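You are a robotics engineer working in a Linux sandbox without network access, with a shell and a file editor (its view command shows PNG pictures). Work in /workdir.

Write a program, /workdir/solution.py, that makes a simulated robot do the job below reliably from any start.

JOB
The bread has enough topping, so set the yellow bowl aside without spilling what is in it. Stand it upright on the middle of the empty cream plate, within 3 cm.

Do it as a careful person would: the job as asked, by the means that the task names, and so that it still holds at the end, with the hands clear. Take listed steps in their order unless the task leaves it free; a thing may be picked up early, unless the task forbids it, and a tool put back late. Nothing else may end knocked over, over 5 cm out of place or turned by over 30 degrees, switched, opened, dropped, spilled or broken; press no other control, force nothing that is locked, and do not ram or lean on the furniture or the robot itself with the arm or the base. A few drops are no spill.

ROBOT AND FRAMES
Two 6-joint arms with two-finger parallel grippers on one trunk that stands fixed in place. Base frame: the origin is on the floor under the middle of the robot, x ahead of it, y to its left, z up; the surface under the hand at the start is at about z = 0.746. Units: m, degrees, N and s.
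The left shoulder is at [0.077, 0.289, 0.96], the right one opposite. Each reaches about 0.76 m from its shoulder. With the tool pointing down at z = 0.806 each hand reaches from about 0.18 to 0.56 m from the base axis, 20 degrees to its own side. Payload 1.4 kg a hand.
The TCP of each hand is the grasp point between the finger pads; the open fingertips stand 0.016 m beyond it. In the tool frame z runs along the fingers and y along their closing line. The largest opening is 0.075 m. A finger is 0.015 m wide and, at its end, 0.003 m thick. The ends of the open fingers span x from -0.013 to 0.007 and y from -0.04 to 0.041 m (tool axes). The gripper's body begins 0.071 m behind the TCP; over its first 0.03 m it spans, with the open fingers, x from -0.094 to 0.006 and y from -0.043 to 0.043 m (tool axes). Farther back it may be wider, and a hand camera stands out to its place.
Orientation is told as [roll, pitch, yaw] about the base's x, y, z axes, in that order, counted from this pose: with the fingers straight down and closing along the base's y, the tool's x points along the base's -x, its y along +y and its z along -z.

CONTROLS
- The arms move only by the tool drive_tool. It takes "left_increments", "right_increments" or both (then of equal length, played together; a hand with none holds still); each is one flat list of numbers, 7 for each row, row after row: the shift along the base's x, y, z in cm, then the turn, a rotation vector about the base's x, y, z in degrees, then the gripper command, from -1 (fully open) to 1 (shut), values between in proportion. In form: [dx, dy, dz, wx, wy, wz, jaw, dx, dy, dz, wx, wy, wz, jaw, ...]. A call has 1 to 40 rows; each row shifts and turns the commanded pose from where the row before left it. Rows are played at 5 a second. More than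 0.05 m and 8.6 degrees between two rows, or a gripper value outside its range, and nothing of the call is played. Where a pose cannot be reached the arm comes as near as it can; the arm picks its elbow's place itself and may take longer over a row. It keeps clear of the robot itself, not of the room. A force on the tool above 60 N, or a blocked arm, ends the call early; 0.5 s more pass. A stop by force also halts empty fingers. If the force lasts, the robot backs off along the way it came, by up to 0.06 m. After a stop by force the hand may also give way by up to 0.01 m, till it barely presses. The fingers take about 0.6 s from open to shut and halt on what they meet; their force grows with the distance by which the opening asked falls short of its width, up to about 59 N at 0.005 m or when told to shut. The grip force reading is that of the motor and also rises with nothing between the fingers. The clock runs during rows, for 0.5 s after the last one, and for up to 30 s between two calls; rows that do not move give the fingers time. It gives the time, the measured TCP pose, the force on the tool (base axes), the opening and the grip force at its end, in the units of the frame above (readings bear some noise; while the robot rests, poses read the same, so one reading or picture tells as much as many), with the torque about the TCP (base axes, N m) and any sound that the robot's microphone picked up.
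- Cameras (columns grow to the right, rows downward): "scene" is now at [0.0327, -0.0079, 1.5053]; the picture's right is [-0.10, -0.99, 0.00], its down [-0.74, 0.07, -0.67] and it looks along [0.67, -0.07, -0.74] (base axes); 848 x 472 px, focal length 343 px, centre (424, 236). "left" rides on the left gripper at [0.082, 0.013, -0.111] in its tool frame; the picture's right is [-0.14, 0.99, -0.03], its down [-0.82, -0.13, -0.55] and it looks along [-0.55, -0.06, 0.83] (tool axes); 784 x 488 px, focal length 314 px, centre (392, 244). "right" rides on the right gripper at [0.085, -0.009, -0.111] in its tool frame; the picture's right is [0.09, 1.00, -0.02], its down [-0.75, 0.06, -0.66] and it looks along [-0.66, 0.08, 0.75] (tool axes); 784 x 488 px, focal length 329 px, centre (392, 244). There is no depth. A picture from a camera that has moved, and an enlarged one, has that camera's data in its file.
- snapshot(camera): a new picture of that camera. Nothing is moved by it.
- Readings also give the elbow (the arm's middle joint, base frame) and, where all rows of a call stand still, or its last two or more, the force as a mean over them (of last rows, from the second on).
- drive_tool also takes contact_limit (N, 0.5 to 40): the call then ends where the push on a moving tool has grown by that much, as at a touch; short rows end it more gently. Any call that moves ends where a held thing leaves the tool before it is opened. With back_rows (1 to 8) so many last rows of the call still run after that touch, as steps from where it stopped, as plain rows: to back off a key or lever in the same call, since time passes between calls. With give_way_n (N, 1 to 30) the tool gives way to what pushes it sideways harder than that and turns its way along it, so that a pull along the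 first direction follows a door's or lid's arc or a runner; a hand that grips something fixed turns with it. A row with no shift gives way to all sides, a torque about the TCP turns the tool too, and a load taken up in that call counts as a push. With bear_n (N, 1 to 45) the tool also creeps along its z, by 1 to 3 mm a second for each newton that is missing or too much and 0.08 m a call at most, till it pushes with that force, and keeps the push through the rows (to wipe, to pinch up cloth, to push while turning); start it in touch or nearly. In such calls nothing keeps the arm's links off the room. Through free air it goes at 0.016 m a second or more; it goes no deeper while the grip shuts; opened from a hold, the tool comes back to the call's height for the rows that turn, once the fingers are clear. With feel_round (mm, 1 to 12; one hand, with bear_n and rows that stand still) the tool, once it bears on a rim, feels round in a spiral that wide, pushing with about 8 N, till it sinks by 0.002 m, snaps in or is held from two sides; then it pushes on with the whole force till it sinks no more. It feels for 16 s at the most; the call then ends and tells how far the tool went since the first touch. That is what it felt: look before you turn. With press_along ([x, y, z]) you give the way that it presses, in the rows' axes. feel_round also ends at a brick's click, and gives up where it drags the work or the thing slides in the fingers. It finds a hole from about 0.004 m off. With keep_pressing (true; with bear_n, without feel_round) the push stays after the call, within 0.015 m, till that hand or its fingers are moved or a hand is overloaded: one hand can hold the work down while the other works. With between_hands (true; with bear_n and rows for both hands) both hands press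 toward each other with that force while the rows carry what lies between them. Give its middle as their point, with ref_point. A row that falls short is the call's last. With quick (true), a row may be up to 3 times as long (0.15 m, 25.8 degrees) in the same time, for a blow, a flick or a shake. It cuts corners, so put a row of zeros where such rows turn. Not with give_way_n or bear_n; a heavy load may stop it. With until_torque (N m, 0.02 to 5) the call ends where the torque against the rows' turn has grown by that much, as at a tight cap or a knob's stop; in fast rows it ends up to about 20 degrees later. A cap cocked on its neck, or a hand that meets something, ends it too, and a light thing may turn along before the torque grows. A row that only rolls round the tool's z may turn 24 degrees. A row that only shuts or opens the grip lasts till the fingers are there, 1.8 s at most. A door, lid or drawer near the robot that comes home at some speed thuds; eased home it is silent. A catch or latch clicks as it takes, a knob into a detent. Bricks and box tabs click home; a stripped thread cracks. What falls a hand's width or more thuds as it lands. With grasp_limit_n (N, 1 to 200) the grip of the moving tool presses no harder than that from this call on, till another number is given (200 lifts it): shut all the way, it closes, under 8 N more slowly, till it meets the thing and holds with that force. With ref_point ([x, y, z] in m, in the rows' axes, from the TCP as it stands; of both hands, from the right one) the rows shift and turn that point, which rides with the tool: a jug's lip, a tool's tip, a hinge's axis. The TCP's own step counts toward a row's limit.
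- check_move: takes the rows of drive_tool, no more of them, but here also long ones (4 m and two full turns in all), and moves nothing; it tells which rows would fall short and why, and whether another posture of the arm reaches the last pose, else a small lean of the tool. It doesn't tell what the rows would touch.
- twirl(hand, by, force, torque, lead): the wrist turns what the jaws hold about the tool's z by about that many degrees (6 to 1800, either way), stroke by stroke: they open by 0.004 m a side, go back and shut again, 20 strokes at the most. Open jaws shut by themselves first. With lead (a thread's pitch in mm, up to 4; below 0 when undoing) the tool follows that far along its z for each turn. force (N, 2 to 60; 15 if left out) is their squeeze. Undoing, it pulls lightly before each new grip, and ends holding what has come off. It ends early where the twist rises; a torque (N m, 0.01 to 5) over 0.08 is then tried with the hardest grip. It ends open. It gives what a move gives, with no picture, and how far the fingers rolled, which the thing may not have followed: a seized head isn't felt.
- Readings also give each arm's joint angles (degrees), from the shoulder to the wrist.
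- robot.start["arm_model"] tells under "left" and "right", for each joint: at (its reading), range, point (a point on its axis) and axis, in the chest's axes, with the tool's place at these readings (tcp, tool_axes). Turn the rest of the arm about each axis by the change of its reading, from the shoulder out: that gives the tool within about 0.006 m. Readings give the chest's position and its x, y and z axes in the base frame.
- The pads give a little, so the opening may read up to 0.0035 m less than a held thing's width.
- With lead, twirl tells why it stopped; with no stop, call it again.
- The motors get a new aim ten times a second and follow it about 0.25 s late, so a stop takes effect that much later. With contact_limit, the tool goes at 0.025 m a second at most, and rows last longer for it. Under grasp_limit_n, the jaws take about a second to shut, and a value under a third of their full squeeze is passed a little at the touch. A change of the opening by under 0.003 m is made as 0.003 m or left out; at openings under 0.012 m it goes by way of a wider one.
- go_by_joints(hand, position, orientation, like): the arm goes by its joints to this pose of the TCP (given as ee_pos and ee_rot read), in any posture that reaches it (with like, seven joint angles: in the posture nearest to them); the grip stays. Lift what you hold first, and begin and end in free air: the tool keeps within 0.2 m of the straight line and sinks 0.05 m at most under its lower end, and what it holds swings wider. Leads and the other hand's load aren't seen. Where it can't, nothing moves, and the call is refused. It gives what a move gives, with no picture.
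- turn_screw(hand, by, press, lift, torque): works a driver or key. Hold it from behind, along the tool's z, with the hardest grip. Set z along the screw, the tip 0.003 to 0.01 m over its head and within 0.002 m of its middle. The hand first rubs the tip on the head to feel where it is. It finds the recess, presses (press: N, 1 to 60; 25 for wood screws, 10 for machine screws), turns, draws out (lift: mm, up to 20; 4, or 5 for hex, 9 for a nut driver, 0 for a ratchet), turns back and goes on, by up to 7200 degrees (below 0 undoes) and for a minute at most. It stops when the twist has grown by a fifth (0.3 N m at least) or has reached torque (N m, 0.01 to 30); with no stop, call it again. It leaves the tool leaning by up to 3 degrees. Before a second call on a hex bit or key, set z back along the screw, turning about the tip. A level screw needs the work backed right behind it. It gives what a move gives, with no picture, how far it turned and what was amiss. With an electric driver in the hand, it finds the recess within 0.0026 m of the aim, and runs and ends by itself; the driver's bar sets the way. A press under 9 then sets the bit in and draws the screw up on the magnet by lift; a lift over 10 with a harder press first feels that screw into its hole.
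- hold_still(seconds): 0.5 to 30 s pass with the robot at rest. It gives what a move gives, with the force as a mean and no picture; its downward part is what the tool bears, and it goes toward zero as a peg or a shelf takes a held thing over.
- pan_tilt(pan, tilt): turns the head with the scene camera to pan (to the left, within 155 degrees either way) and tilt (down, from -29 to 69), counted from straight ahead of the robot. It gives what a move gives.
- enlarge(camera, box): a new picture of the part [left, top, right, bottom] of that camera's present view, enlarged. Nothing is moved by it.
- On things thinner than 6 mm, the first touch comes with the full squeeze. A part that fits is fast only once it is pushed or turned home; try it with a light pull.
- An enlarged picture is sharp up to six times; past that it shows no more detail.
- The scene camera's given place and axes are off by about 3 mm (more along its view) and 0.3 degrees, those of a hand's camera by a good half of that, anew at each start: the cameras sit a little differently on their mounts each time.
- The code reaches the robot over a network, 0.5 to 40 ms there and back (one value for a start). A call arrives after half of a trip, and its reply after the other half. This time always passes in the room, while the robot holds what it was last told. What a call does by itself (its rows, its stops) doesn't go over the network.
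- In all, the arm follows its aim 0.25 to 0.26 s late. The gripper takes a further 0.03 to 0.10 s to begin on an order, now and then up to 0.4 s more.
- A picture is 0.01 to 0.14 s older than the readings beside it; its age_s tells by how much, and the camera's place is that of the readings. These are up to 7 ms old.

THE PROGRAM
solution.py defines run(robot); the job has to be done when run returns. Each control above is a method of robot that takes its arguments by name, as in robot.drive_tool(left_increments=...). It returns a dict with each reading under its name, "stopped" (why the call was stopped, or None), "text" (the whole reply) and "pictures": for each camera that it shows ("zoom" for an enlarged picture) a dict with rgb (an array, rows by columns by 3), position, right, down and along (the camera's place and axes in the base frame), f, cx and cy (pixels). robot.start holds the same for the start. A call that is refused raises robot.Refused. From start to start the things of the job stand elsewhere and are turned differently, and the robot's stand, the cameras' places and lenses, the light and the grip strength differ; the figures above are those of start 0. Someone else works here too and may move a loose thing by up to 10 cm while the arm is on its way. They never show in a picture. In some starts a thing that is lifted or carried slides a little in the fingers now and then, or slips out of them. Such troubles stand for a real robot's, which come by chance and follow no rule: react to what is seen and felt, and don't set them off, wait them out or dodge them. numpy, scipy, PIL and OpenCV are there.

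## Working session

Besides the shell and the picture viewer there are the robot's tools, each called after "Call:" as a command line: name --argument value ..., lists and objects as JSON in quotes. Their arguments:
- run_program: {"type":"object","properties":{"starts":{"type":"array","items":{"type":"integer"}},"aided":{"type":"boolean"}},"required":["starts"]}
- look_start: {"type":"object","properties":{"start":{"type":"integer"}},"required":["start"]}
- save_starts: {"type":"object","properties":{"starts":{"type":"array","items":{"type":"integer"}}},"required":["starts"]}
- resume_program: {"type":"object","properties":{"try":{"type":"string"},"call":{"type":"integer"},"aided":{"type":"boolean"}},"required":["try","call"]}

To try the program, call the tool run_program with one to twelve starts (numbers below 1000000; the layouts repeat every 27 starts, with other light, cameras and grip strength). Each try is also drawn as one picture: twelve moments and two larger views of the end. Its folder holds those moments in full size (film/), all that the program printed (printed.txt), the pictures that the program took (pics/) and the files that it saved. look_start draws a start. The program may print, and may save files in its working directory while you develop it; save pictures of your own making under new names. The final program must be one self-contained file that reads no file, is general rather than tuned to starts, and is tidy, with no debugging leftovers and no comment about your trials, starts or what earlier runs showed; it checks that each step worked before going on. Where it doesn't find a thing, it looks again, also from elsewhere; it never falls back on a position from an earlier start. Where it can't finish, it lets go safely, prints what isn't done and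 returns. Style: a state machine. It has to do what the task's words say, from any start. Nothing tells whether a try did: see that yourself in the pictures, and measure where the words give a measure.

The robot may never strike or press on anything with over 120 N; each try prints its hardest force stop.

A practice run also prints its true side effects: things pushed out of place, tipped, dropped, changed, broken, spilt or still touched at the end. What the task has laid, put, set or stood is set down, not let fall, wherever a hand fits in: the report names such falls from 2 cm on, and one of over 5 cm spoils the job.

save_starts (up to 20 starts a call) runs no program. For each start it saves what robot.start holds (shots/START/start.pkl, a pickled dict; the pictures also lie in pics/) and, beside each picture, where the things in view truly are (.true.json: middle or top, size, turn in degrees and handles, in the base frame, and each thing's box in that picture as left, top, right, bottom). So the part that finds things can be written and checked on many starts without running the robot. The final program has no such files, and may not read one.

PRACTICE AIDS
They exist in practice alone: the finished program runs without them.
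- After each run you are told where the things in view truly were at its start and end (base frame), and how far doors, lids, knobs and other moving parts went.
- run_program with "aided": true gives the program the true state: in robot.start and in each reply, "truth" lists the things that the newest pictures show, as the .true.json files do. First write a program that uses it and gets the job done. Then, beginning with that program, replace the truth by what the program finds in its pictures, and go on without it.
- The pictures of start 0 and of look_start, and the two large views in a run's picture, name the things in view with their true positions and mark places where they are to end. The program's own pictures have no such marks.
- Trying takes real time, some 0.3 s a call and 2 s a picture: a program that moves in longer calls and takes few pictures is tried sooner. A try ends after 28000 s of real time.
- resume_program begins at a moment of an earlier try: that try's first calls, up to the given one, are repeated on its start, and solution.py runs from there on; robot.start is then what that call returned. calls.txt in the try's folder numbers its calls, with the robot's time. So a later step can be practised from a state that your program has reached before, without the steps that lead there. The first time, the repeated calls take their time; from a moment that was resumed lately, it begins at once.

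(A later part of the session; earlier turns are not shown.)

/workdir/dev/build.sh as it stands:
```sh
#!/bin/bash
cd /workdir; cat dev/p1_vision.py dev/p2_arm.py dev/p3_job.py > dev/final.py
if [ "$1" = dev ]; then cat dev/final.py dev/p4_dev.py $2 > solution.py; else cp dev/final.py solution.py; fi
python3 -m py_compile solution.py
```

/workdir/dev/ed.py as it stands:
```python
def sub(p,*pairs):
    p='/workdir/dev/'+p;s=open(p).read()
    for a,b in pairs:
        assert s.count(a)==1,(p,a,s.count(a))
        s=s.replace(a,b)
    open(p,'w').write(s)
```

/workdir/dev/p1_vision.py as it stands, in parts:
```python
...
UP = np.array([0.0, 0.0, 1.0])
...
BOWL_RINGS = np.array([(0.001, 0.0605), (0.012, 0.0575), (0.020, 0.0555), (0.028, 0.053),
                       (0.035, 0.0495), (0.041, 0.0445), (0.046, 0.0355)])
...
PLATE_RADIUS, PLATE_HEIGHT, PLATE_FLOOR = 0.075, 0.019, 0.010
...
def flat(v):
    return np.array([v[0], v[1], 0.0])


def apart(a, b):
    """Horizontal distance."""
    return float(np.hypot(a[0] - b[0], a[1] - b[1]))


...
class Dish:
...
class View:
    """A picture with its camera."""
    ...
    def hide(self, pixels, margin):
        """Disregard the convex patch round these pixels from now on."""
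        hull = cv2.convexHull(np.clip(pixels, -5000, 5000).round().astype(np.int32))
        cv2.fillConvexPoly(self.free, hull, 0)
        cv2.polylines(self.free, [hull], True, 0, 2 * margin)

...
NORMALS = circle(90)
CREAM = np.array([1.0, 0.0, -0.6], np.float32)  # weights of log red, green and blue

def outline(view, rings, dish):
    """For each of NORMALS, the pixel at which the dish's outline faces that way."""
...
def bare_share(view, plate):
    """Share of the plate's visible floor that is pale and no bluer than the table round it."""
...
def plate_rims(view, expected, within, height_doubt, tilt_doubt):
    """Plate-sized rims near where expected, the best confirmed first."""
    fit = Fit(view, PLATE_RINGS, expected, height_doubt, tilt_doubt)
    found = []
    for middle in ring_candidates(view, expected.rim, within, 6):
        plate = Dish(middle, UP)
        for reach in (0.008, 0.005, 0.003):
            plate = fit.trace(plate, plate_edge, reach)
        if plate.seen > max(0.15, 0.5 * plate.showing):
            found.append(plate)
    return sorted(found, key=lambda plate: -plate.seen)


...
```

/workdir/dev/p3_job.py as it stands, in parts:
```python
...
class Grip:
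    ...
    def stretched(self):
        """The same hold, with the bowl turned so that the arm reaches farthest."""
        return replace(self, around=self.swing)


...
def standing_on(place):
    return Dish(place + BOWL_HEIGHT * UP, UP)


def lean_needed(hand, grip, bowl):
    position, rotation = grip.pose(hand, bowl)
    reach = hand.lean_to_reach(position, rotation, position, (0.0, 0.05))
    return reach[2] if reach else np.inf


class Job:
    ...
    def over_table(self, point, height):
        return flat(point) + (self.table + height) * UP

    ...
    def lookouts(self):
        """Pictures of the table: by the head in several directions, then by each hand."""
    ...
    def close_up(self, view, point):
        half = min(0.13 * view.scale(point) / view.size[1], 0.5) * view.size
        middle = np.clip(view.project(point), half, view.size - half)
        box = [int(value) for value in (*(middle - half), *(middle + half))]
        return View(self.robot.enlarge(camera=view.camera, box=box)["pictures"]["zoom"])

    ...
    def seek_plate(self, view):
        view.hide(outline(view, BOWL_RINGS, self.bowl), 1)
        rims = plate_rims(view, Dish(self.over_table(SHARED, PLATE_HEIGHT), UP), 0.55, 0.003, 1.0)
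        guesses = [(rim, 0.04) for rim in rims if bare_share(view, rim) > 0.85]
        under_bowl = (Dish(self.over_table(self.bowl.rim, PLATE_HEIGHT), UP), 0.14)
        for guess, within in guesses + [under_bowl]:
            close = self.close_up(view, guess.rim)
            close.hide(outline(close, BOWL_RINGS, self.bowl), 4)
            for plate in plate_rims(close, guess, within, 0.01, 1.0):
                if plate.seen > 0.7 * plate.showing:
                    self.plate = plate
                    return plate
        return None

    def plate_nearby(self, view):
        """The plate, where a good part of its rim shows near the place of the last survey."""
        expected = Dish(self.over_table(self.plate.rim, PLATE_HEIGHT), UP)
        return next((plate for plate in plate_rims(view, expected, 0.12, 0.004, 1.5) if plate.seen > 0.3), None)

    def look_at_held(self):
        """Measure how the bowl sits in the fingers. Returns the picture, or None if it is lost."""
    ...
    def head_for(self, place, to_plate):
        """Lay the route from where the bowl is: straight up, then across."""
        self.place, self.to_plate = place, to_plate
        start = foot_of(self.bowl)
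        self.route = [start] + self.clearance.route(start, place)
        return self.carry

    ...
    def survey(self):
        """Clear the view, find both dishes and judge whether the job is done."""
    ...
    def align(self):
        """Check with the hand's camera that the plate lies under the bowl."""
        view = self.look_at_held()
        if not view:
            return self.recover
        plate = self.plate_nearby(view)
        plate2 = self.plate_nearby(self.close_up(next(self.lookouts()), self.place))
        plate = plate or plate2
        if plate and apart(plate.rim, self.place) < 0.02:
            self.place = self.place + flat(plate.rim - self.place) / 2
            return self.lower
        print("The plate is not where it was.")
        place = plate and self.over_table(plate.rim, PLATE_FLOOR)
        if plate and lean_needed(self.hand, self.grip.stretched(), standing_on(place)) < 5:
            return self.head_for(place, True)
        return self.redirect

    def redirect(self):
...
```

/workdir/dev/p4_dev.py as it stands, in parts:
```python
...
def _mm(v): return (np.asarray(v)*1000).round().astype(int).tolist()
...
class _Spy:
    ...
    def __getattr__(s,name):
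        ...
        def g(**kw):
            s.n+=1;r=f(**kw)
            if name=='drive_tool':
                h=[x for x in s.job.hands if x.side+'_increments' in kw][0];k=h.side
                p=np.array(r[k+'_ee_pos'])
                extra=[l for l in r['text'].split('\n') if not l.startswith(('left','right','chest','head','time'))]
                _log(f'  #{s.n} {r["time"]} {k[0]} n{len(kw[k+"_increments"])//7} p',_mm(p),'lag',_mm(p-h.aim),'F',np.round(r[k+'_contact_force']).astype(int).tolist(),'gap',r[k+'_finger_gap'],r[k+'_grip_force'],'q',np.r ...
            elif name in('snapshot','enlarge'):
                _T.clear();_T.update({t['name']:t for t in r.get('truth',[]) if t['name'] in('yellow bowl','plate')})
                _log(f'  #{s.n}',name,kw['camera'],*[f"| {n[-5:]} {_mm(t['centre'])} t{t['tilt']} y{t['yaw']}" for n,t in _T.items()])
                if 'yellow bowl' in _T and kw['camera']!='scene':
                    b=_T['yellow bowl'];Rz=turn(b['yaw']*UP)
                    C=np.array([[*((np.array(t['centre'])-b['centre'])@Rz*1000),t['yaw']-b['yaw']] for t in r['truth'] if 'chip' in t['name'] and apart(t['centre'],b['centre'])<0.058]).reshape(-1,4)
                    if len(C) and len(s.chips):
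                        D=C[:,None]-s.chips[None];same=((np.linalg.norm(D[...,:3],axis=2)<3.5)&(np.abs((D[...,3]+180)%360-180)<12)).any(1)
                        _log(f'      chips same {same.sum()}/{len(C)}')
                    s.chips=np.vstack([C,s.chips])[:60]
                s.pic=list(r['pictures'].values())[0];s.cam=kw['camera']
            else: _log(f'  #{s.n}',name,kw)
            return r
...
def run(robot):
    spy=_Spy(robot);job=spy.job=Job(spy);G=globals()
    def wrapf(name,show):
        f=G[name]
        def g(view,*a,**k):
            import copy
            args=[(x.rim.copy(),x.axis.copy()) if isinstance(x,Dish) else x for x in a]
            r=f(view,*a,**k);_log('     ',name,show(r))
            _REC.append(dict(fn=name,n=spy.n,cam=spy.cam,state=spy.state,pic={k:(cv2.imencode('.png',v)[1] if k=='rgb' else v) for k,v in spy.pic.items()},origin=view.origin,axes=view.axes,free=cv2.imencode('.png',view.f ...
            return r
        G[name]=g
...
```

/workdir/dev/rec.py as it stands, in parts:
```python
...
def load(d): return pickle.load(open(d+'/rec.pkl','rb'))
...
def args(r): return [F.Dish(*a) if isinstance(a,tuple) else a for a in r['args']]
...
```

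```bash
cd /workdir && cat > dev/brief.py <<'E'
import sys,re,glob
# one line per pick: grip, skew, gap, per-look (true tilt/chips same), align result, touch-down
for pat in sys.argv[1:]:
  for d in sorted(glob.glob('/workdir/runs/'+pat)):
    print(d.split('/')[-1]);out='';st=''
    for l in open(d+'/log.txt'):
        if re.match('[A-Z_]+$',l):
            st=l.strip()
            if st=='PLAN' and out: print('  ',out);out=''
            if st in('PINCH','ALIGN','LOWER','RECOVER','REDIRECT','WITHDRAW','GIVE_UP'): out+=' '+st[:3]
            if st=='RELEASE': out+=f' td{n}:{last}'
            n=0
        elif 'PLAN' in l:
            m=re.search(r'PLAN (.)\w+ Grip\(side=(\S+), around=(\S+), swing=(\S+)\).*(True|False)',l);out+=f'{m[1]}({m[2]},{m[3]},{m[4]}){m[5][0]}'
        elif 'SKEW' in l: out+=' sk'+re.sub(' +',',',re.search(r'\[ *(.*?) *\]',l)[1])
        elif 'snapshot' in l and 'scene' not in l and st!='APPROACH':
            m=re.search(r'bowl \[\S+ \S+ (\d+)\] t(\d+)',l)
            if m: out+=f' z{m[1]}t{m[2]}'
        elif 'chips same' in l and st!='APPROACH':
            a,b=map(int,l.split()[-1].split('/'))
            if a<0.6*b: out+=f'!{a}/{b}'
        elif 'HELD' in l and st in('PINCH','LOWER'): out+=' d'+l.split()[-1]
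        elif ' lag ' in l:
            n+=1
            if st=='TOUCH_DOWN': last=prev
            prev=re.search(r'lag (\[.*?\])',l)[1].replace(' ','')
            if st!='TOUCH_DOWN': last=''
    print('  ',out)
E
python3 dev/brief.py '025*'; for s in 1 2 3 6 7 8; do grep -A7 ^ALIGN runs/025_start$s/log.txt | grep -E "plate_rims|snapshot [lr]" | cut -c1-110; done; tail -52 runs/025_start2/log.txt | head -42 | cut -c1-150
```

```text
025_start1
   l(1,15,15)T sk4.9,0.7,-1.1 PIN z777t1 d14.8 z809t4 z809t2 z811t1 z819t0 ALI z819t0 LOW z805t0 d15.1 td10:[3,-3,9] WIT z787t0
025_start2
   r(-1,75,15)F sk0.1,-0.9,0.1 PIN z767t1!4/14 d14.0 z793t3 z800t2 z800t2 LOW z778t2 d14.6 td8:[4,2,9] WIT z766t0
   l(1,15,15)T sk0.9,2.4,0.3 PIN z767t2!7/14 d14.8 z792t3 z798t2 z799t1 z811t1 ALI z811t1 LOW z795t0 d14.4 td9:[5,-2,9] WIT z777t0
025_start3
   r(1,75,15)F sk1.3,1.3,-0.1 PIN z777t1!4/12 d18.2 z804t2 z809t1 LOW z789t1 d16.8 td7:[4,2,8] WIT z777t0
   l(-1,75,22)T sk-3.1,1.4,1. PIN z778t3 d17.9 z801t2 z804t3 z803t4 z812t2 ALI z812t2 LOW z799t5!8/14 d9.9 td8:[5,-1,8] WIT z787t0
025_start6
   r(1,45,22)T sk-1.2,0.5,0.6 PIN z772t1!2/7 d15.9 z802t2 z811t0 z811t0 z804t0 ALI z804t0 LOW z789t1!7/14 d16.4 td7:[4,0,9] WIT z782t0
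025_start7
   r(1,90,15)F sk2.8,0.8,-0.6 PIN z773t0 d18.7 z797t4 z806t3 z803t3 LOW z783t2 d17.2 td7:[9,4,9] WIT z773t0
   l(1,90,22)T sk1.3,-1.,-0.7 PIN z774t1 d17.8 z801t3 z809t2 z821t2 ALI z821t2 LOW z805t1 d7.8 td11:[2,-3,9] WIT z784t0
025_start8
   l(1,15,15)T sk2.9,3.,-0.1 PIN z777t0 d19.7 z806t5 z806t1!0/14 z808t5 ALI z808t5 LOW z800t1 d17.3 td9:[5,-2,9] WIT z787t0
  #28 snapshot left |  bowl [538, 195, 819] t0 y6.0 | plate [545, 195, 761] t0 y9.0
      plate_rims [543, 192, 780] t0.5 s0.46/0.46
      plate_rims [543, 193, 776] t0.6 s0.69/1.00
  #67 snapshot left |  bowl [559, 194, 811] t1 y37.0 | plate [571, 198, 751] t0 y83.0
      plate_rims [572, 198, 761] t0.2 s0.42/0.41
      plate_rims [566, 193, 761] t1.0 s0.68/1.00
  #68 snapshot left |  bowl [609, 201, 812] t2 y-112.0 | plate [622, 206, 761] t0 y-67.0
      plate_rims [628, 210, 776] t1.5 s0.60/0.74 ; [630, 212, 771] t0.9 s0.52/0.74
      plate_rims [621, 204, 772] t1.2 s0.63/1.00
  #29 snapshot right |  bowl [594, 10, 804] t0 y151.0 | plate [599, 22, 757] t0 y-177.0
      plate_rims [596, 27, 770] t2.0 s0.49/0.50
      plate_rims [595, 19, 767] t0.8 s0.54/1.00
  #67 snapshot left |  bowl [624, 87, 821] t2 y121.0 | plate [638, 91, 758] t0 y76.0
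      plate_rims [637, 96, 761] t2.9 s0.37/0.37
      plate_rims [633, 93, 771] t1.4 s0.74/1.00
  #27 snapshot left |  bowl [551, 157, 808] t5 y61.0 | plate [561, 158, 761] t0 y154.0
      plate_rims [560, 160, 780] t0.2 s0.21/0.22 ; [560, 161, 781] t0.3 s0.21/0.22
      plate_rims [550, 163, 787] t2.0 s0.64/1.00
  #65 87.1 l n8 p [506, 196, 822] lag [43, 83, 2] F [-6, 0, 0] gap 0.0048 26.3 q [96, 31, 75, -73] 
  #66 snapshot left |  bowl [559, 194, 811] t1 y37.0 | plate [571, 198, 751] t0 y83.0
      chips same 14/14
      find_bowl [562, 193, 836] t1.0 s0.68/0.68
   HELD [-7, 57, 0] [-0.28  0.22 -0.93] depth 15.0
ALIGN
  #67 snapshot left |  bowl [559, 194, 811] t1 y37.0 | plate [571, 198, 751] t0 y83.0
      chips same 14/14
      find_bowl [562, 193, 836] t1.1 s0.68/0.68
      plate_rims [572, 198, 761] t0.2 s0.42/0.41
  #68 snapshot scene |  bowl [559, 194, 811] t1 y37.0 | plate [571, 198, 751] t0 y83.0
  #69 enlarge scene |  bowl [559, 194, 811] t1 y37.0 | plate [571, 198, 751] t0 y83.0
      plate_rims [566, 193, 761] t1.0 s0.68/1.00
   HELD [-7, 57, -1] [-0.28  0.22 -0.93] depth 15.1
LOWER
  #70 89.5 l n4 p [512, 196, 806] lag [1, 0, -15] F [0, 0, 1] gap 0.0048 25.9 q [97, 28, 75, -73] 
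  #71 snapshot left |  bowl [565, 195, 795] t0 y38.0 | plate [571, 198, 751] t0 y83.0
      chips same 14/14
      find_bowl [567, 194, 820] t0.2 s0.68/0.68
  #72 90.6 l n1 p [510, 199, 798] lag [-3, 1, -2] F [-2, 0, 1] gap 0.0048 26.0 q [97, 27, 75, -73] 
   HELD [-6, 57, -1] [-0.28  0.22 -0.93] depth 14.4
TOUCH_DOWN
  #73 91.3 l n1 p [512, 199, 796] lag [-4, 0, -1] F [-2, -1, 1] gap 0.0048 25.9 q [97, 27, 75, -73] 
  #74 92.0 l n1 p [513, 199, 795] lag [-3, -1, 0] F [0, 0, 2] gap 0.0048 26.2 q [97, 26, 75, -73] 
  #75 92.8 l n1 p [514, 198, 792] lag [-2, -1, 1] F [0, 0, 1] gap 0.0048 26.3 q [97, 26, 75, -73] 
  #76 93.5 l n1 p [514, 198, 788] lag [-2, -1, 0] F [-2, 0, 2] gap 0.0048 25.5 q [97, 25, 75, -73] 
  #77 94.2 l n1 p [516, 198, 787] lag [-1, -1, 1] F [0, -1, 1] gap 0.0048 25.6 q [97, 25, 75, -73] 
  #78 94.9 l n1 p [517, 198, 786] lag [1, -1, 4] F [0, 0, 1] gap 0.0048 25.7 q [97, 24, 75, -73] 
  #79 95.7 l n1 p [519, 197, 786] lag [3, -2, 6] F [-2, 0, 5] gap 0.0048 26.3 q [97, 23, 75, -73] 
  #80 96.4 l n1 p [521, 197, 785] lag [5, -2, 9] F [-5, 1, 5] gap 0.0048 26.7 q [97, 22, 75, -73] 
  #81 97.3 l n2 p [522, 197, 786] lag [6, -2, 13] F [1, -2, 1] gap 0.0048 26.0 q [97, 22, 75, -73] 
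   HELD [-6, 57, -1] [-0.28  0.22 -0.93] depth 14.4
RELEASE
  #82 98.4 l n2 p [520, 197, 785] lag [4, -2, 3] F [-1, -1, 1] gap 0.0126 0.0 q [97, 23, 75, -73] 
  #83 99.6 l n2 p [520, 197, 785] lag [4, -2, 3] F [0, 0, 0] gap 0.0207 0.0 q [97, 23, 75, -73] 
  #84 100.5 l n2 p [520, 197, 785] lag [4, -2, 3] F [0, -1, 0] gap 0.0308 0.1 q [97, 23, 75, -73] 
WITHDRAW
  #85 snapshot left |  bowl [576, 196, 777] t0 y38.0 | plate [577, 196, 751] t0 y83.0
      chips same 14/14
      find_bowl [577, 195, 801] t0.5 s0.90/0.91
  #86 102.0 l n3 p [515, 200, 790] lag [-1, 0, 8] F [1, -1, -3] gap 0.0308 0.1 q [95, 27, 75, -73] 
  #87 103.3 l n4 p [513, 207, 818] lag [-8, 7, 19] F [2, -2, -2] gap 0.0308 0.1 q [95, 31, 75, -74] 
```

```bash
cd /workdir && cat dev/hook_force.py dev/sumforce.py; grep -l "FORCE\|MODE" runs/0{08,09,10,11,12,13,14,15}*/log.txt; grep -B7 -A8 -m1 ^PINCH runs/025_start2/log.txt | cut -c1-140;grep -B7 -A8 -m1 ^PINCH runs/025_start3/log.txt | cut -c1-140
```

```text
def _hook(job,spy):
    A=(.028,.021,.015,.011);todo=[(200,A+(.007,.0035)),(12,A+(.007,.002)),(7,A+(.007,0)),(200,A+(.007,.0025)),(12,A+(.007,0))]*2
    wd=job.withdraw
    def plan():
        global SQUEEZE,CLOSING
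        spy.state='plan'
        if not todo: return None
        SQUEEZE,CLOSING=todo.pop(0)
        job.hand=job.hands[1]
        if not job.picks:
            view=job.head_view(*job.head);job.heap=find_heap(job.close_up(view,job.bowl.rim),job.bowl);job.home=job.bowl.rim.copy()
        job.picks=1
        def away(g): return -unit(flat(g.pose(job.hand,job.bowl)[0]-job.bowl.rim))@unit(job.heap)
        job.grip=max((Grip(-15,-50,f) for f in (1,-1)),key=away)
        job.place,job.to_plate=flat(job.home)-[0.03*(len(todo)%2),0,0]+job.table*UP,False
        _log('PLAN',job.grip,SQUEEZE,CLOSING[-1]*1000,np.degrees(np.arccos(-away(job.grip))))
        return job.approach
    job.plan=plan
    def withdraw():
        wd();job.bowl=find_bowl(job.hand.look(),job.bowl,0.1);job.bowl.axis=UP
        return plan
    job.withdraw=withdraw
import sys,re
for d in sys.argv[1:]:
    L=open(f'/workdir/runs/{d}/log.txt').read().split('\n');st='';last=''
    print('\n==',d,end='')
    for i,l in enumerate(L):
        if re.match(r'^[A-Z_]+$',l): st=l
        if l.startswith('PLAN Grip') or l.startswith('   PLAN'): print('\n'+l.split(')')[1][:8],end=': ')
        if ' gap ' in l: g=l.split(' gap ')[1].split();last=f'g{float(g[0])*1000:.1f} {float(g[1]):.0f}N'
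        if 'heard' in l: print('HEARD',l.split()[0],end=' ')
        if 'snapshot' in l and '|' in l: tilt=l.split('|')[1].split()[-2]
        if 'chips same' in l and st!='APPROACH': print(st[0],l.split()[-1],tilt,end=' ')
        if 'HELD' in l: print(last,'d'+l.split()[-1],end=' | ')
      find_bowl [525, -221, 790] t0.5 s0.88/0.91
  #12 23.9 r n7 p [501, -170, 778] lag [12, -4, -39] F [-2, 0, 1] gap 0.0311 0.0 q [84, 33, 100, -7] 
  #13 snapshot right |  bowl [523, -219, 766] t0 y-74.0 | plate [571, 198, 751] t0 y83.0
      chips same 10/13
      find_bowl [525, -222, 790] t0.3 s0.91/0.91
  #14 25.1 r n2 p [501, -171, 775] lag [-1, 0, 1] F [-5, -1, 1] gap 0.0311 0.0 q [84, 33, 100, -7] 
   SKEW [ 0.1 -0.9  0.1] table 0.7401
PINCH
  #15 26.1 r n1 p [501, -171, 776] lag [-2, 1, 3] F [-4, -2, 2] gap 0.021 0.1 q [84, 33, 100, -7] 
  #16 27.0 r n1 p [503, -171, 776] lag [-1, 1, 3] F [-9, -3, 1] gap 0.0132 0.0 q [84, 33, 100, -7] 
  #17 28.5 r n4 p [503, -171, 776] lag [0, 1, 4] F [-6, -2, 2] gap 0.0053 27.9 q [84, 33, 100, -7] 
  #18 snapshot right |  bowl [526, -218, 767] t1 y-72.0 | plate [571, 198, 751] t0 y83.0
      chips same 4/14
      find_bowl [528, -221, 791] t1.1 s0.71/0.71
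   HELD [-3, -57, -3] [-0.27 -0.19 -0.94] depth 14.0
CARRY
  #12 24.4 r n7 p [557, -188, 795] lag [14, 7, -33] F [-6, -1, 1] gap 0.0308 0.0 q [65, 42, 80, 8] 
  #13 25.3 r n2 p [557, -187, 792] lag [-1, -1, 1] F [-6, -2, 1] gap 0.0308 0.0 q [65, 42, 80, 8] 
  #14 snapshot right |  bowl [564, -134, 777] t0 y-151.0 | plate [622, 206, 761] t0 y-67.0
      chips same 8/12
      find_bowl [556, -129, 803] t1.9 s0.71/0.90
  #15 26.5 r n2 p [560, -184, 787] lag [1, 1, 0] F [-7, -2, 0] gap 0.0308 0.1 q [64, 42, 80, 8] 
   SKEW [ 1.3  1.3 -0.1] table 0.7524
PINCH
  #16 27.5 r n1 p [561, -183, 788] lag [0, -1, 5] F [-6, -1, 2] gap 0.0211 0.1 q [63, 42, 80, 8] 
  #17 28.4 r n1 p [564, -182, 789] lag [2, -1, 5] F [7, 1, 0] gap 0.0129 0.0 q [63, 42, 80, 8] 
  #18 30.1 r n4 p [564, -181, 789] lag [2, 1, 6] F [0, 0, 2] gap 0.0047 28.1 q [63, 42, 80, 8] 
  #19 snapshot right |  bowl [568, -127, 777] t1 y-154.0 | plate [622, 206, 761] t0 y-67.0
      chips same 4/12
      find_bowl [559, -125, 806] t1.7 s0.64/0.68
   HELD [-1, 58, -6] [-0.28  0.21 -0.94] depth 18.2
CARRYgrep: runs/008*/log.txt: No such file or directory
grep: runs/009*/log.txt: No such file or directory
grep: runs/010*/log.txt: No such file or directory
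grep: runs/011*/log.txt: No such file or directory
grep: runs/012*/log.txt: No such file or directory
```

```bash
cd /workdir && python3 - <<'E'
import sys;sys.path.insert(0,'dev')
from ed import sub
sub('p4_dev.py',("_mm(p-h.aim)","_mm(p-h.aim-np.reshape(kw[k+'_increments'],(-1,7))[:,:3].sum(0)/100)"))
E
python3 dev/rec.py 025_start3:14,19 025_start2:13,18 025_start8:27,29
```

```text
(no output)
```

View /tmp/m.png

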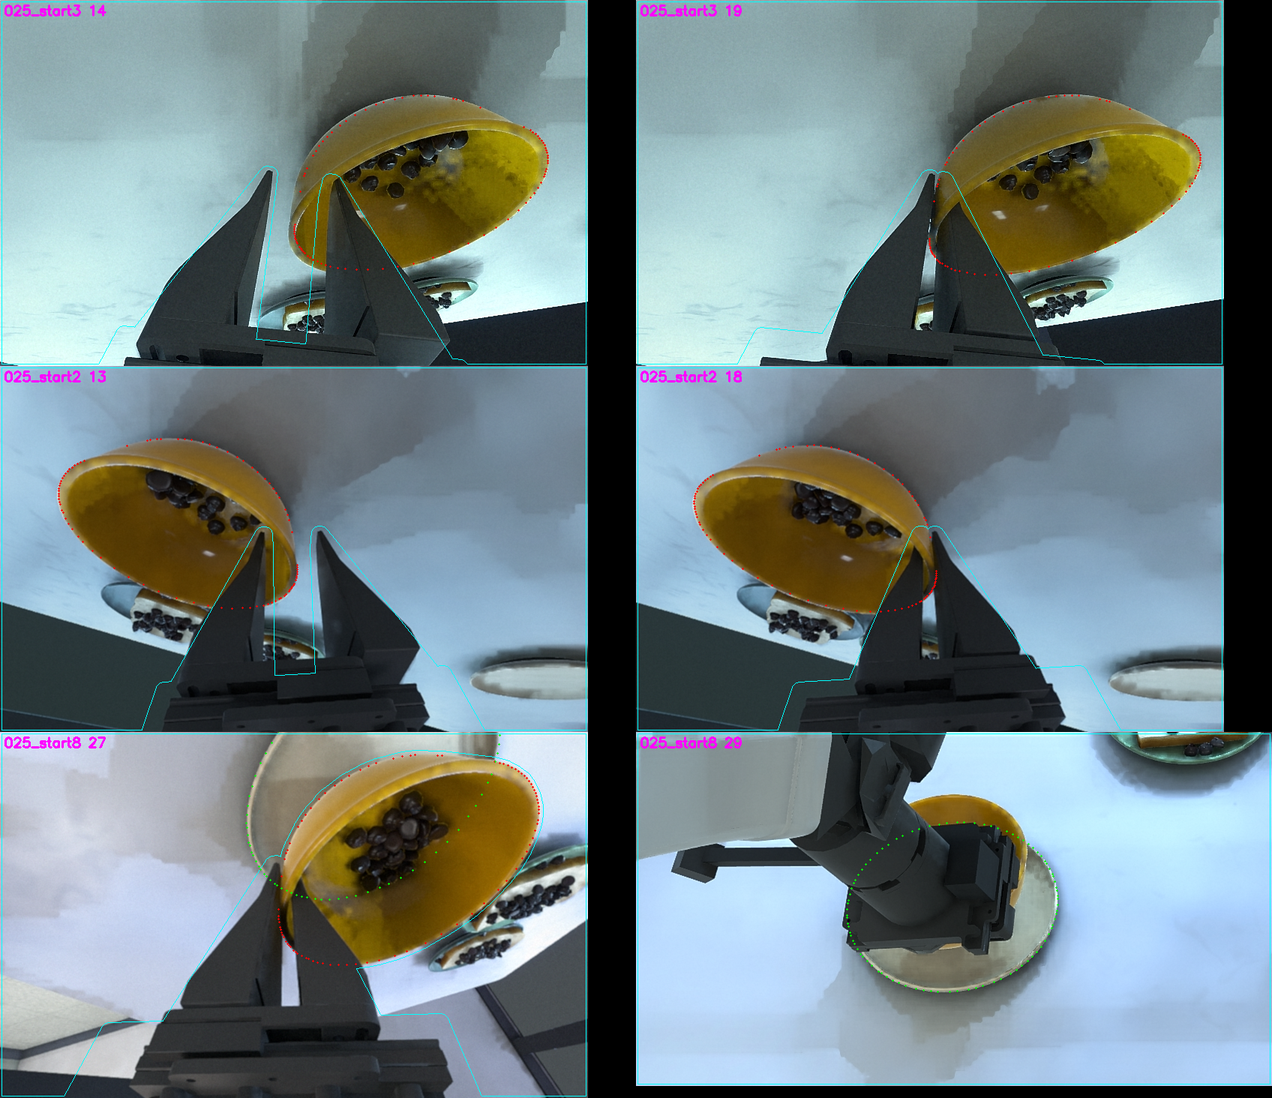

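```bash
cd /workdir && python3 - <<'E'
import sys;sys.path.insert(0,'dev')
from ed import sub
sub('p1_vision.py',("        if plate.seen > max(0.15, 0.5 * plate.showing):\n","        if plate.seen > LEAST_RIM:\n"),
("CREAM = np.array","LEAST_RIM = 0.35  # share of the plate's rim that has to be seen\nCREAM = np.array"))
sub('p3_job.py',('''    def plate_nearby(self, view):
        """The plate, where a good part of its rim shows near the place of the last survey."""
        expected = Dish(self.over_table(self.plate.rim, PLATE_HEIGHT), UP)
        return next((plate for plate in plate_rims(view, expected, 0.12, 0.004, 1.5) if plate.seen > 0.3), None)

''',''),('''        """Check with the hand's camera that the plate lies under the bowl."""
        view = self.look_at_held()
        if not view:
            return self.recover
        plate = self.plate_nearby(view)
        plate2 = self.plate_nearby(self.close_up(next(self.lookouts()), self.place))
        plate = plate or plate2
        if plate and apart(plate.rim, self.place) < 0.02:
            self.place = self.place + flat(plate.rim - self.place) / 2
            return self.lower
        print("The plate is not where it was.")
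        place = plate and self.over_table(plate.rim, PLATE_FLOOR)
        if plate and lean_needed(self.hand, self.grip.stretched(), standing_on(place)) < 5:
            return self.head_for(place, True)
        return self.redirect
''','''        """Check with two cameras that the plate lies under the bowl; follow it if it was moved."""
        from_hand = self.look_at_held()
        if not from_hand:
            return self.recover
        from_head = self.close_up(next(self.lookouts()), self.place)
        from_head.hide(outline(from_head, BOWL_RINGS, self.bowl), 10)
        rims = (plate_rims(from_head, self.plate, 0.12, 0.004, 1.0)
                + plate_rims(from_hand, self.plate, 0.12, 0.01, 1.5))
        if rims:
            place = self.over_table(max(rims, key=lambda plate: plate.seen).rim, PLATE_FLOOR)
            if apart(place, self.place) < 0.015:
                self.place = (self.place + place) / 2
                return self.lower
            print("The plate has been moved.")
            if lean_needed(self.hand, self.grip.stretched(), standing_on(place)) < 5:
                return self.head_for(place, True)
        return self.redirect
'''),("for rim in rims if bare_share(view, rim) > 0.85]","for rim in rims if rim.seen > 0.5 * rim.showing and bare_share(view, rim) > 0.85]"))
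E
dev/build.sh dev; cat > dev/evalalign.py <<'E'
import sys,glob;sys.path.insert(0,'/workdir/dev')
from rec import *
from multiprocessing import Pool
F.LEAST_RIM=0.05
def one(d):
    cv2.setNumThreads(1);out=[]
    for r in load(d):
        if r['fn']=='plate_rims' and 'plate' in r['truth']:
            v=view(r);P=F.plate_rims(v,*args(r));t=r['truth']['plate']['centre']
            kind=r['state']+('hand' if r['cam']!='scene' else ('zoom' if r['pic']['f']>600 else 'wide'))
            good=[p for p in P if F.apart(p.rim,t)<0.016];bad=[p for p in P if F.apart(p.rim,t)>=0.016]
            out.append((kind,d.split('/')[-1],r['n'],good[0].seen if good else 0,bad[0].seen if bad else 0,F.apart(good[0].rim,t)*1000 if good else -1,good[0].seen/good[0].showing if good else 0))
    return out
if __name__=='__main__':
    ds=sorted(p[:-8] for pat in sys.argv[1:] for p in glob.glob(f'/workdir/runs/{pat}/rec.pkl'))
    O=sum(Pool().map(one,ds),[])
    for kind in sorted({o[0] for o in O}):
        o=[x for x in O if x[0]==kind];A=np.array([x[3:] for x in o])
        print(kind,len(o),'true',np.percentile(A[:,0],[0,5,50]).round(2),'false',np.percentile(A[:,1],[50,95,100]).round(2),'err',np.percentile(A[:,2],[50,95,100]).round(1),'ratio',np.percentile(A[:,3],[0,5,50]).round(2))
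        if 'wide' not in kind:
            for x in o:
                if x[3]<0.4 or x[4]>0.3: print('    ',x[1:3],np.round(x[3:],2))
E
python3 dev/evalalign.py '025*' 024_start0 024_start5
```

```text
alignhand 8 true [0.21 0.27 0.44] false [0. 0. 0.] err [ 4.   9.2 10.2] ratio [0.81 0.82 0.98]
     ('025_start7', 67) [0.37 0.   4.63 1.  ]
     ('025_start8', 27) [0.21 0.   2.58 0.95]
alignzoom 8 true [0.54 0.55 0.64] false [0.44 0.46 0.47] err [ 3.8 10.  11.7] ratio [0.54 0.55 0.64]
     ('024_start5', 68) [0.56 0.44 1.48 0.56]
     ('025_start1', 30) [0.69 0.44 2.89 0.69]
     ('025_start2', 69) [0.68 0.42 6.9  0.68]
     ('025_start3', 70) [0.63 0.47 2.09 0.63]
     ('025_start6', 31) [0.54 0.43 4.71 0.54]
     ('025_start7', 69) [0.74 0.44 5.15 0.74]
surveyzoom 40 true [0.  0.  0.7] false [0.19 0.45 0.54] err [3.5 8.  8.3] ratio [0.   0.   0.97]
     ('024_start0', 5) [0.54 0.32 1.87 0.87]
     ('024_start0', 50) [0.74 0.38 3.5  0.74]
     ('024_start5', 5) [ 0.    0.39 -1.    0.  ]
     ('024_start5', 43) [0.33 0.34 0.83 1.  ]
     ('024_start5', 90) [0.72 0.38 0.47 0.76]
     ('025_start1', 5) [ 0.    0.37 -1.    0.  ]
     ('025_start1', 53) [0.76 0.32 3.53 0.8 ]
     ('025_start2', 5) [ 0.    0.44 -1.    0.  ]
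     ('025_start2', 45) [0.32 0.33 5.68 1.  ]
     ('025_start2', 91) [0.73 0.36 6.14 0.76]
     ('025_start3', 5) [ 0.    0.24 -1.    0.  ]
     ('025_start3', 44) [0.43 0.34 1.85 0.87]
     ('025_start3', 91) [0.67 0.39 2.64 0.7 ]
     ('025_start6', 5) [ 0.    0.32 -1.    0.  ]
     ('025_start6', 51) [0.7  0.54 6.19 0.7 ]
     ('025_start7', 5) [ 0.    0.36 -1.    0.  ]
     ('025_start7', 45) [0.49 0.34 3.21 1.  ]
     ('025_start7', 93) [0.76 0.39 5.37 0.78]
     ('025_start8', 5) [0.57 0.48 6.68 1.  ]
     ('025_start8', 51) [0.71 0.36 8.13 0.76]
```

```bash
cd /workdir && python3 - <<'E'
import sys;sys.path.insert(0,'dev')
from ed import sub
sub('p4_dev.py',("    def wrapf(name,show):","""    init=View.__init__
    def vinit(v,picture,*a): init(v,picture,*a);v.pic=picture;v.n=spy.n;v.cam=spy.cam;v.truth=dict(_T)
    View.__init__=vinit
    def wrapf(name,show):"""),("n=spy.n,cam=spy.cam,state","n=view.n,cam=view.cam,state"),("for k,v in spy.pic.items()","for k,v in view.pic.items()"),("truth=dict(_T),tcp","truth=view.truth,tcp"))
E
dev/build.sh dev
```

```text
(no output)
```

Call:
run_program --starts '[9,10,11,12,13,27,28,30,32,33,34,35]' --aided true

```text
start 9: the program ran to its end; ended at 111 s after 91 calls; force stops 0; side effects: none; picture: runs/026_start9/film.png
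truly, at the start (base frame, m): yellow bowl middle [0.576, -0.148, 0.776], turned 138.0 degrees; plate middle [0.511, 0.204, 0.761], turned 53.0 degrees
truly, at the end (base frame, m): yellow bowl middle [0.51, 0.199, 0.787], turned 104.0 degrees; plate middle [0.511, 0.204, 0.761], turned 53.0 degrees; pink bowl middle [0.516, 0.678, 0.776], turned -141.0 degrees; chocolate chip middle [0.506, 0.23, 0.772], turned -162.0 degrees; chocolate chip middle [0.502, 0.218, 0.772], turned 59.0 degrees; chocolate chip middle [0.511, 0.222, 0.774], turned -24.0 degrees; chocolate chip middle [0.519, 0.23, 0.772], turned 39.0 degrees; chocolate chip middle [0.52, 0.222, 0.772], turned -113.0 degrees; chocolate chip middle [0.503, 0.204, 0.771], turned 98.0 degrees; chocolate chip middle [0.493, 0.195, 0.771], turned 41.0 degrees; chocolate chip middle [0.528, 0.227, 0.772], turned -89.0 degrees; chocolate chip middle [0.513, 0.208, 0.771], turned 168.0 degrees; chocolate chip middle [0.521, 0.212, 0.771], turned 62.0 degrees; chocolate chip middle [0.531, 0.219, 0.771], turned -29.0 degrees; chocolate chip middle [0.516, 0.197, 0.771], turned 9.0 degrees; chocolate chip middle [0.53, 0.211, 0.772], turned 157.0 degrees
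The bowl stands 35.7 cm from the plate's middle.
The bowl stands 23.8 cm from the plate's middle.
The bowl stands 0.5 cm from the plate's middle.
Done: the bowl stands upright on the middle of the plate.

start 10: the program ran to its end; ended at 69 s after 54 calls; force stops 0; side effects: chip bowl was pushed out of place; picture: runs/026_start10/film.png
truly, at the start (base frame, m): yellow bowl middle [0.54, -0.081, 0.772], turned -166.0 degrees; plate middle [0.677, 0.199, 0.756], turned -104.0 degrees; chocolate chip middle [0.513, -0.059, 0.769], turned -101.0 degrees; chocolate chip middle [0.522, -0.063, 0.766], turned -10.0 degrees; chocolate chip middle [0.544, -0.052, 0.757], turned -126.0 degrees; chocolate chip middle [0.551, -0.061, 0.757], turned -101.0 degrees; chocolate chip middle [0.536, -0.089, 0.756], turned -170.0 degrees; chocolate chip middle [0.569, -0.07, 0.757], turned -109.0 degrees; chocolate chip middle [0.545, -0.099, 0.756], turned 135.0 degrees
truly, at the end (base frame, m): yellow bowl middle [0.681, 0.198, 0.782], turned -91.0 degrees; plate middle [0.677, 0.199, 0.756], turned -104.0 degrees
The bowl stands 31.1 cm from the plate's middle.
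The bowl stands 0.7 cm from the plate's middle.
Done: the bowl stands upright on the middle of the plate.

start 11: the program ran to its end; ended at 64 s after 55 calls; force stops 0; side effects: none; picture: runs/026_start11/film.png
truly, at the start (base frame, m): yellow bowl middle [0.515, -0.135, 0.783], turned 15.0 degrees; plate middle [0.531, 0.13, 0.768], turned -71.0 degrees; chocolate chip middle [0.51, -0.118, 0.768], turned -44.0 degrees; chocolate chip middle [0.519, -0.127, 0.768], turned 12.0 degrees
truly, at the end (base frame, m): yellow bowl middle [0.533, 0.135, 0.794], turned 36.0 degrees; plate middle [0.531, 0.13, 0.768], turned -71.0 degrees; pink bowl middle [0.614, 0.64, 0.783], turned -74.0 degrees
The bowl stands 26.5 cm from the plate's middle.
The bowl stands 0.9 cm from the plate's middle.
Done: the bowl stands upright on the middle of the plate.

start 12: the program ran to its end; ended at 113 s after 88 calls; force stops 0; side effects: none; picture: runs/026_start12/film.png
truly, at the start (base frame, m): yellow bowl middle [0.507, -0.279, 0.785], turned 9.0 degrees; plate middle [0.532, 0.157, 0.769], turned 163.0 degrees; chocolate chip middle [0.494, -0.298, 0.769], turned 74.0 degrees; chocolate chip middle [0.523, -0.315, 0.776], turned -28.0 degrees; chocolate chip middle [0.512, -0.307, 0.769], turned -87.0 degrees; chocolate chip middle [0.519, -0.307, 0.773], turned 80.0 degrees; chocolate chip middle [0.523, -0.299, 0.779], turned 165.0 degrees; chocolate chip middle [0.532, -0.303, 0.782], turned 73.0 degrees; chocolate chip middle [0.506, -0.283, 0.769], turned -80.0 degrees; chocolate chip middle [0.523, -0.295, 0.769], turned -32.0 degrees; chocolate chip middle [0.519, -0.287, 0.769], turned 67.0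 degrees; chocolate chip middle [0.534, -0.304, 0.772], turned -171.0 degrees; chocolate chip middle [0.535, -0.295, 0.769], turned -71.0 degrees; chocolate chip middle [0.531, -0.286, 0.772], turned -106.0 degrees; chocolate chip middle [0.528, -0.276, 0.769], turned -30.0 degrees; chocolate chip middle [0.54, -0.282, 0.77], turned 77.0 degrees
truly, at the end (base frame, m): yellow bowl middle [0.545, 0.16, 0.795], turned 51.0 degrees; plate middle [0.538, 0.155, 0.769], turned 163.0 degrees; pink bowl middle [0.613, 0.575, 0.785], turned -65.0 degrees
The bowl stands 43.6 cm from the plate's middle.
The bowl stands 26.3 cm from the plate's middle.
The bowl stands 1.0 cm from the plate's middle.
Done: the bowl stands upright on the middle of the plate.

start 13: the program ran to its end; ended at 67 s after 51 calls; force stops 0; side effects: none; picture: runs/026_start13/film.png
truly, at the start (base frame, m): yellow bowl middle [0.437, -0.121, 0.769], turned -6.0 degrees; plate middle [0.588, 0.194, 0.754], turned 48.0 degrees; chocolate chip middle [0.406, -0.121, 0.754], turned 50.0 degrees; chocolate chip middle [0.454, -0.15, 0.767], turned 58.0 degrees; chocolate chip middle [0.443, -0.159, 0.761], turned -43.0 degrees; chocolate chip middle [0.447, -0.144, 0.763], turned 150.0 degrees; chocolate chip middle [0.423, -0.146, 0.754], turned 34.0 degrees; chocolate chip middle [0.42, -0.135, 0.754], turned 59.0 degrees; chocolate chip middle [0.442, -0.151, 0.758], turned 66.0 degrees; chocolate chip middle [0.434, -0.149, 0.754], turned -102.0 degrees; chocolate chip middle [0.421, -0.11, 0.753], turned -6.0 degrees; chocolate chip middle [0.449, -0.153, 0.755], turned -125.0 degrees; chocolate chip middle [0.435, -0.125, 0.753], turned -95.0 degrees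; chocolate chip middle [0.446, -0.132, 0.753], turned 52.0 degrees; chocolate chip middle [0.448, -0.14, 0.753], turned -46.0 degrees; chocolate chip middle [0.443, -0.115, 0.753], turned -10.0 degrees
truly, at the end (base frame, m): yellow bowl middle [0.59, 0.182, 0.779], turned 22.0 degrees; plate middle [0.592, 0.193, 0.754], turned 48.0 degrees
The bowl stands 34.8 cm from the plate's middle.
The bowl stands 1.1 cm from the plate's middle.
Done: the bowl stands upright on the middle of the plate.

start 27: the program ran to its end; ended at 72 s after 49 calls; force stops 0; side effects: none; picture: runs/026_start27/film.png
truly, at the start (base frame, m): yellow bowl middle [0.645, -0.184, 0.771], turned 133.0 degrees; plate middle [0.603, 0.014, 0.756], turned -97.0 degrees; chocolate chip middle [0.645, -0.17, 0.755], turned -169.0 degrees; chocolate chip middle [0.651, -0.15, 0.769], turned -162.0 degrees; chocolate chip middle [0.652, -0.16, 0.765], turned -70.0 degrees; chocolate chip middle [0.649, -0.182, 0.755], turned 45.0 degrees; chocolate chip middle [0.649, -0.162, 0.755], turned 93.0 degrees; chocolate chip middle [0.65, -0.202, 0.755], turned 133.0 degrees; chocolate chip middle [0.65, -0.148, 0.759], turned -46.0 degrees; chocolate chip middle [0.666, -0.164, 0.756], turned 38.0 degrees; chocolate chip middle [0.669, -0.204, 0.756], turned -170.0 degrees; chocolate chip middle [0.668, -0.184, 0.756], turned -162.0 degrees; chocolate chip middle [0.672, -0.174, 0.756], turned 173.0 degrees
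truly, at the end (base frame, m): yellow bowl middle [0.605, 0.018, 0.781], turned 154.0 degrees; plate middle [0.603, 0.014, 0.756], turned -97.0 degrees
The bowl stands 20.2 cm from the plate's middle.
The bowl stands 0.8 cm from the plate's middle.
Done: the bowl stands upright on the middle of the plate.

start 28: the program ran to its end; ended at 64 s after 55 calls; force stops 0; side effects: none; picture: runs/026_start28/film.png
truly, at the start (base frame, m): yellow bowl middle [0.433, -0.141, 0.776], turned -28.0 degrees; plate middle [0.545, 0.195, 0.761], turned 9.0 degrees; chocolate chip middle [0.424, -0.179, 0.768], turned -65.0 degrees; chocolate chip middle [0.438, -0.175, 0.774], turned 36.0 degrees; chocolate chip middle [0.426, -0.171, 0.765], turned 43.0 degrees; chocolate chip middle [0.419, -0.166, 0.761], turned -124.0 degrees; chocolate chip middle [0.434, -0.167, 0.77], turned 128.0 degrees; chocolate chip middle [0.41, -0.16, 0.761], turned 11.0 degrees; chocolate chip middle [0.445, -0.171, 0.761], turned -108.0 degrees; chocolate chip middle [0.436, -0.163, 0.76], turned -68.0 degrees; chocolate chip middle [0.411, -0.148, 0.761], turned 37.0 degrees; chocolate chip middle [0.448, -0.161, 0.764], turned -143.0 degrees; chocolate chip middle [0.437, -0.155, 0.761], turned 30.0 degrees; chocolate chip middle [0.457, -0.163, 0.761], turned 40.0 degrees; chocolate chip middle [0.429, -0.144, 0.761], turned -117.0 degrees; chocolate chip middle [0.451, -0.151, 0.761], turned -67.0 degrees
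truly, at the end (base frame, m): yellow bowl middle [0.548, 0.2, 0.787], turned 3.0 degrees; plate middle [0.545, 0.195, 0.761], turned 9.0 degrees; chocolate chip middle [0.519, 0.201, 0.771], turned 13.0 degrees; chocolate chip middle [0.534, 0.207, 0.771], turned -8.0 degrees; chocolate chip middle [0.549, 0.217, 0.771], turned -58.0 degrees; pink bowl middle [0.568, 0.655, 0.776], turned -69.0 degrees; chocolate chip middle [0.534, 0.183, 0.772], turned 61.0 degrees; chocolate chip middle [0.556, 0.203, 0.771], turned -11.0 degrees; chocolate chip middle [0.549, 0.192, 0.771], turned -99.0 degrees; chocolate chip middle [0.538, 0.174, 0.772], turned 57.0 degrees; chocolate chip middle [0.56, 0.193, 0.771], turned 104.0 degrees
The bowl stands 35.4 cm from the plate's middle.
The bowl stands 0.7 cm from the plate's middle.
Done: the bowl stands upright on the middle of the plate.

start 30: the program ran to its end; ended at 111 s after 92 calls; force stops 0; side effects: none; picture: runs/026_start30/film.png
truly, at the start (base frame, m): yellow bowl middle [0.564, -0.134, 0.777], turned -151.0 degrees; plate middle [0.622, 0.206, 0.761], turned -67.0 degrees; chocolate chip middle [0.56, -0.105, 0.762], turned -111.0 degrees; chocolate chip middle [0.569, -0.112, 0.762], turned -86.0 degrees; chocolate chip middle [0.589, -0.116, 0.762], turned -94.0 degrees
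truly, at the end (base frame, m): yellow bowl middle [0.637, 0.204, 0.787], turned 124.0 degrees; plate middle [0.622, 0.206, 0.761], turned -67.0 degrees
The bowl stands 34.4 cm from the plate's middle.
The bowl stands 28.6 cm from the plate's middle.
The bowl stands 1.6 cm from the plate's middle.
Done: the bowl stands upright on the middle of the plate.

start 32: the program ran to its end; ended at 109 s after 91 calls; force stops 0; side effects: none; picture: runs/026_start32/film.png
truly, at the start (base frame, m): yellow bowl middle [0.516, -0.128, 0.777], turned 135.0 degrees; plate middle [0.529, 0.233, 0.762], turned 14.0 degrees; chocolate chip middle [0.521, -0.093, 0.775], turned -160.0 degrees; chocolate chip middle [0.499, -0.1, 0.762], turned -156.0 degrees; chocolate chip middle [0.507, -0.104, 0.765], turned 21.0 degrees; chocolate chip middle [0.522, -0.103, 0.771], turned -69.0 degrees; chocolate chip middle [0.535, -0.094, 0.769], turned 98.0 degrees; chocolate chip middle [0.515, -0.113, 0.762], turned -167.0 degrees; chocolate chip middle [0.536, -0.107, 0.762], turned 40.0 degrees; chocolate chip middle [0.52, -0.126, 0.762], turned 47.0 degrees; chocolate chip middle [0.543, -0.116, 0.762], turned 175.0 degrees; chocolate chip middle [0.503, -0.14, 0.762], turned 76.0 degrees; chocolate chip middle [0.538, -0.127, 0.762], turned -160.0 degrees; chocolate chip middle [0.521, -0.146, 0.762], turned 135.0 degrees; chocolate chip middle [0.54, -0.147, 0.763], turned -168.0 degrees
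truly, at the end (base frame, m): yellow bowl middle [0.538, 0.222, 0.788], turned 111.0 degrees; plate middle [0.535, 0.231, 0.762], turned 15.0 degrees; chocolate chip middle [0.526, 0.253, 0.773], turned -163.0 degrees; chocolate chip middle [0.523, 0.24, 0.772], turned 72.0 degrees; chocolate chip middle [0.53, 0.245, 0.775], turned -26.0 degrees; chocolate chip middle [0.538, 0.253, 0.772], turned 22.0 degrees; chocolate chip middle [0.547, 0.253, 0.773], turned -101.0 degrees; chocolate chip middle [0.54, 0.242, 0.772], turned 64.0 degrees; chocolate chip middle [0.527, 0.226, 0.772], turned 105.0 degrees; chocolate chip middle [0.536, 0.234, 0.772], turned -168.0 degrees; chocolate chip middle [0.52, 0.214, 0.772], turned 53.0 degrees; chocolate chip middle [0.551, 0.245, 0.772], turned -15.0 degrees; chocolate chip middle [0.544, 0.234, 0.773], turned -73.0 degrees; chocolate chip middle [0.54, 0.224, 0.772], turned 21.0 degrees; chocolate chip middle [0.554, 0.235, 0.772], turned 176.0 degrees; chocolate chip middle [0.562, 0.241, 0.773], turned 1.0 degrees
The bowl stands 36.0 cm from the plate's middle.
The bowl stands 30.1 cm from the plate's middle.
The bowl stands 0.9 cm from the plate's middle.
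Done: the bowl stands upright on the middle of the plate.

start 33: the program ran to its end; ended at 69 s after 49 calls; force stops 0; side effects: none; picture: runs/026_start33/film.png
truly, at the start (base frame, m): yellow bowl middle [0.535, -0.277, 0.772], turned 151.0 degrees; plate middle [0.599, 0.022, 0.757], turned -177.0 degrees; chocolate chip middle [0.511, -0.254, 0.757], turned -140.0 degrees; chocolate chip middle [0.53, -0.242, 0.77], turned -144.0 degrees; chocolate chip middle [0.516, -0.266, 0.757], turned 113.0 degrees; chocolate chip middle [0.52, -0.257, 0.759], turned 37.0 degrees; chocolate chip middle [0.534, -0.251, 0.766], turned -52.0 degrees; chocolate chip middle [0.522, -0.247, 0.757], turned 72.0 degrees; chocolate chip middle [0.528, -0.24, 0.76], turned -28.0 degrees; chocolate chip middle [0.526, -0.292, 0.757], turned 92.0 degrees; chocolate chip middle [0.527, -0.279, 0.756], turned 148.0 degrees; chocolate chip middle [0.53, -0.263, 0.757], turned -151.0 degrees; chocolate chip middle [0.531, -0.254, 0.756], turned 111.0 degrees; chocolate chip middle [0.538, -0.274, 0.757], turned 63.0 degrees; chocolate chip middle [0.544, -0.239, 0.764], turned 114.0 degrees; chocolate chip middle [0.545, -0.293, 0.756], turned 151.0 degrees
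truly, at the end (base frame, m): yellow bowl middle [0.6, 0.02, 0.782], turned 164.0 degrees; plate middle [0.6, 0.023, 0.757], turned -177.0 degrees
The bowl stands 30.6 cm from the plate's middle.
The bowl stands 0.4 cm from the plate's middle.
Done: the bowl stands upright on the middle of the plate.

start 34: the program ran to its end; ended at 116 s after 92 calls; force stops 0; side effects: none; picture: runs/026_start34/film.png
truly, at the start (base frame, m): yellow bowl middle [0.524, -0.278, 0.773], turned -135.0 degrees; plate middle [0.638, 0.091, 0.758], turned 76.0 degrees; chocolate chip middle [0.524, -0.286, 0.758], turned -139.0 degrees; chocolate chip middle [0.537, -0.29, 0.758], turned 166.0 degrees; chocolate chip middle [0.522, -0.274, 0.758], turned 136.0 degrees; chocolate chip middle [0.512, -0.251, 0.758], turned -95.0 degrees; chocolate chip middle [0.542, -0.273, 0.758], turned -135.0 degrees; chocolate chip middle [0.523, -0.255, 0.758], turned -70.0 degrees; chocolate chip middle [0.543, -0.254, 0.759], turned -79.0 degrees
truly, at the end (base frame, m): yellow bowl middle [0.649, 0.09, 0.784], turned 118.0 degrees; plate middle [0.64, 0.091, 0.758], turned 76.0 degrees; pink bowl middle [0.608, 0.584, 0.773], turned -76.0 degrees
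The bowl stands 38.6 cm from the plate's middle.
The bowl stands 27.2 cm from the plate's middle.
The bowl stands 1.0 cm from the plate's middle.
Done: the bowl stands upright on the middle of the plate.

start 35: the program ran to its end; ended at 67 s after 52 calls; force stops 0; side effects: none; picture: runs/026_start35/film.png
truly, at the start (base frame, m): yellow bowl middle [0.557, -0.059, 0.777], turned 45.0 degrees; plate middle [0.561, 0.158, 0.761], turned 154.0 degrees; chocolate chip middle [0.544, -0.046, 0.761], turned -14.0 degrees; chocolate chip middle [0.557, -0.081, 0.761], turned 110.0 degrees; chocolate chip middle [0.558, -0.063, 0.761], turned -44.0 degrees; chocolate chip middle [0.556, -0.05, 0.761], turned 41.0 degrees; chocolate chip middle [0.568, -0.086, 0.762], turned 85.0 degrees; chocolate chip middle [0.571, -0.059, 0.761], turned 103.0 degrees; chocolate chip middle [0.581, -0.065, 0.771], turned -159.0 degrees; chocolate chip middle [0.577, -0.079, 0.761], turned -51.0 degrees; chocolate chip middle [0.583, -0.074, 0.765], turned 117.0 degrees; chocolate chip middle [0.572, -0.044, 0.761], turned 6.0 degrees; chocolate chip middle [0.579, -0.062, 0.761], turned 5.0 degrees; chocolate chip middle [0.58, -0.05, 0.764], turned -69.0 degrees; chocolate chip middle [0.591, -0.064, 0.774], turned 109.0 degrees; chocolate chip middle [0.59, -0.078, 0.768], turned 8.0 degrees
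truly, at the end (base frame, m): yellow bowl middle [0.555, 0.157, 0.787], turned 60.0 degrees; plate middle [0.561, 0.158, 0.761], turned 154.0 degrees; pink bowl middle [0.562, 0.672, 0.777], turned -65.0 degrees
The bowl stands 21.7 cm from the plate's middle.
The bowl stands 0.3 cm from the plate's middle.
Done: the bowl stands upright on the middle of the plate.
```

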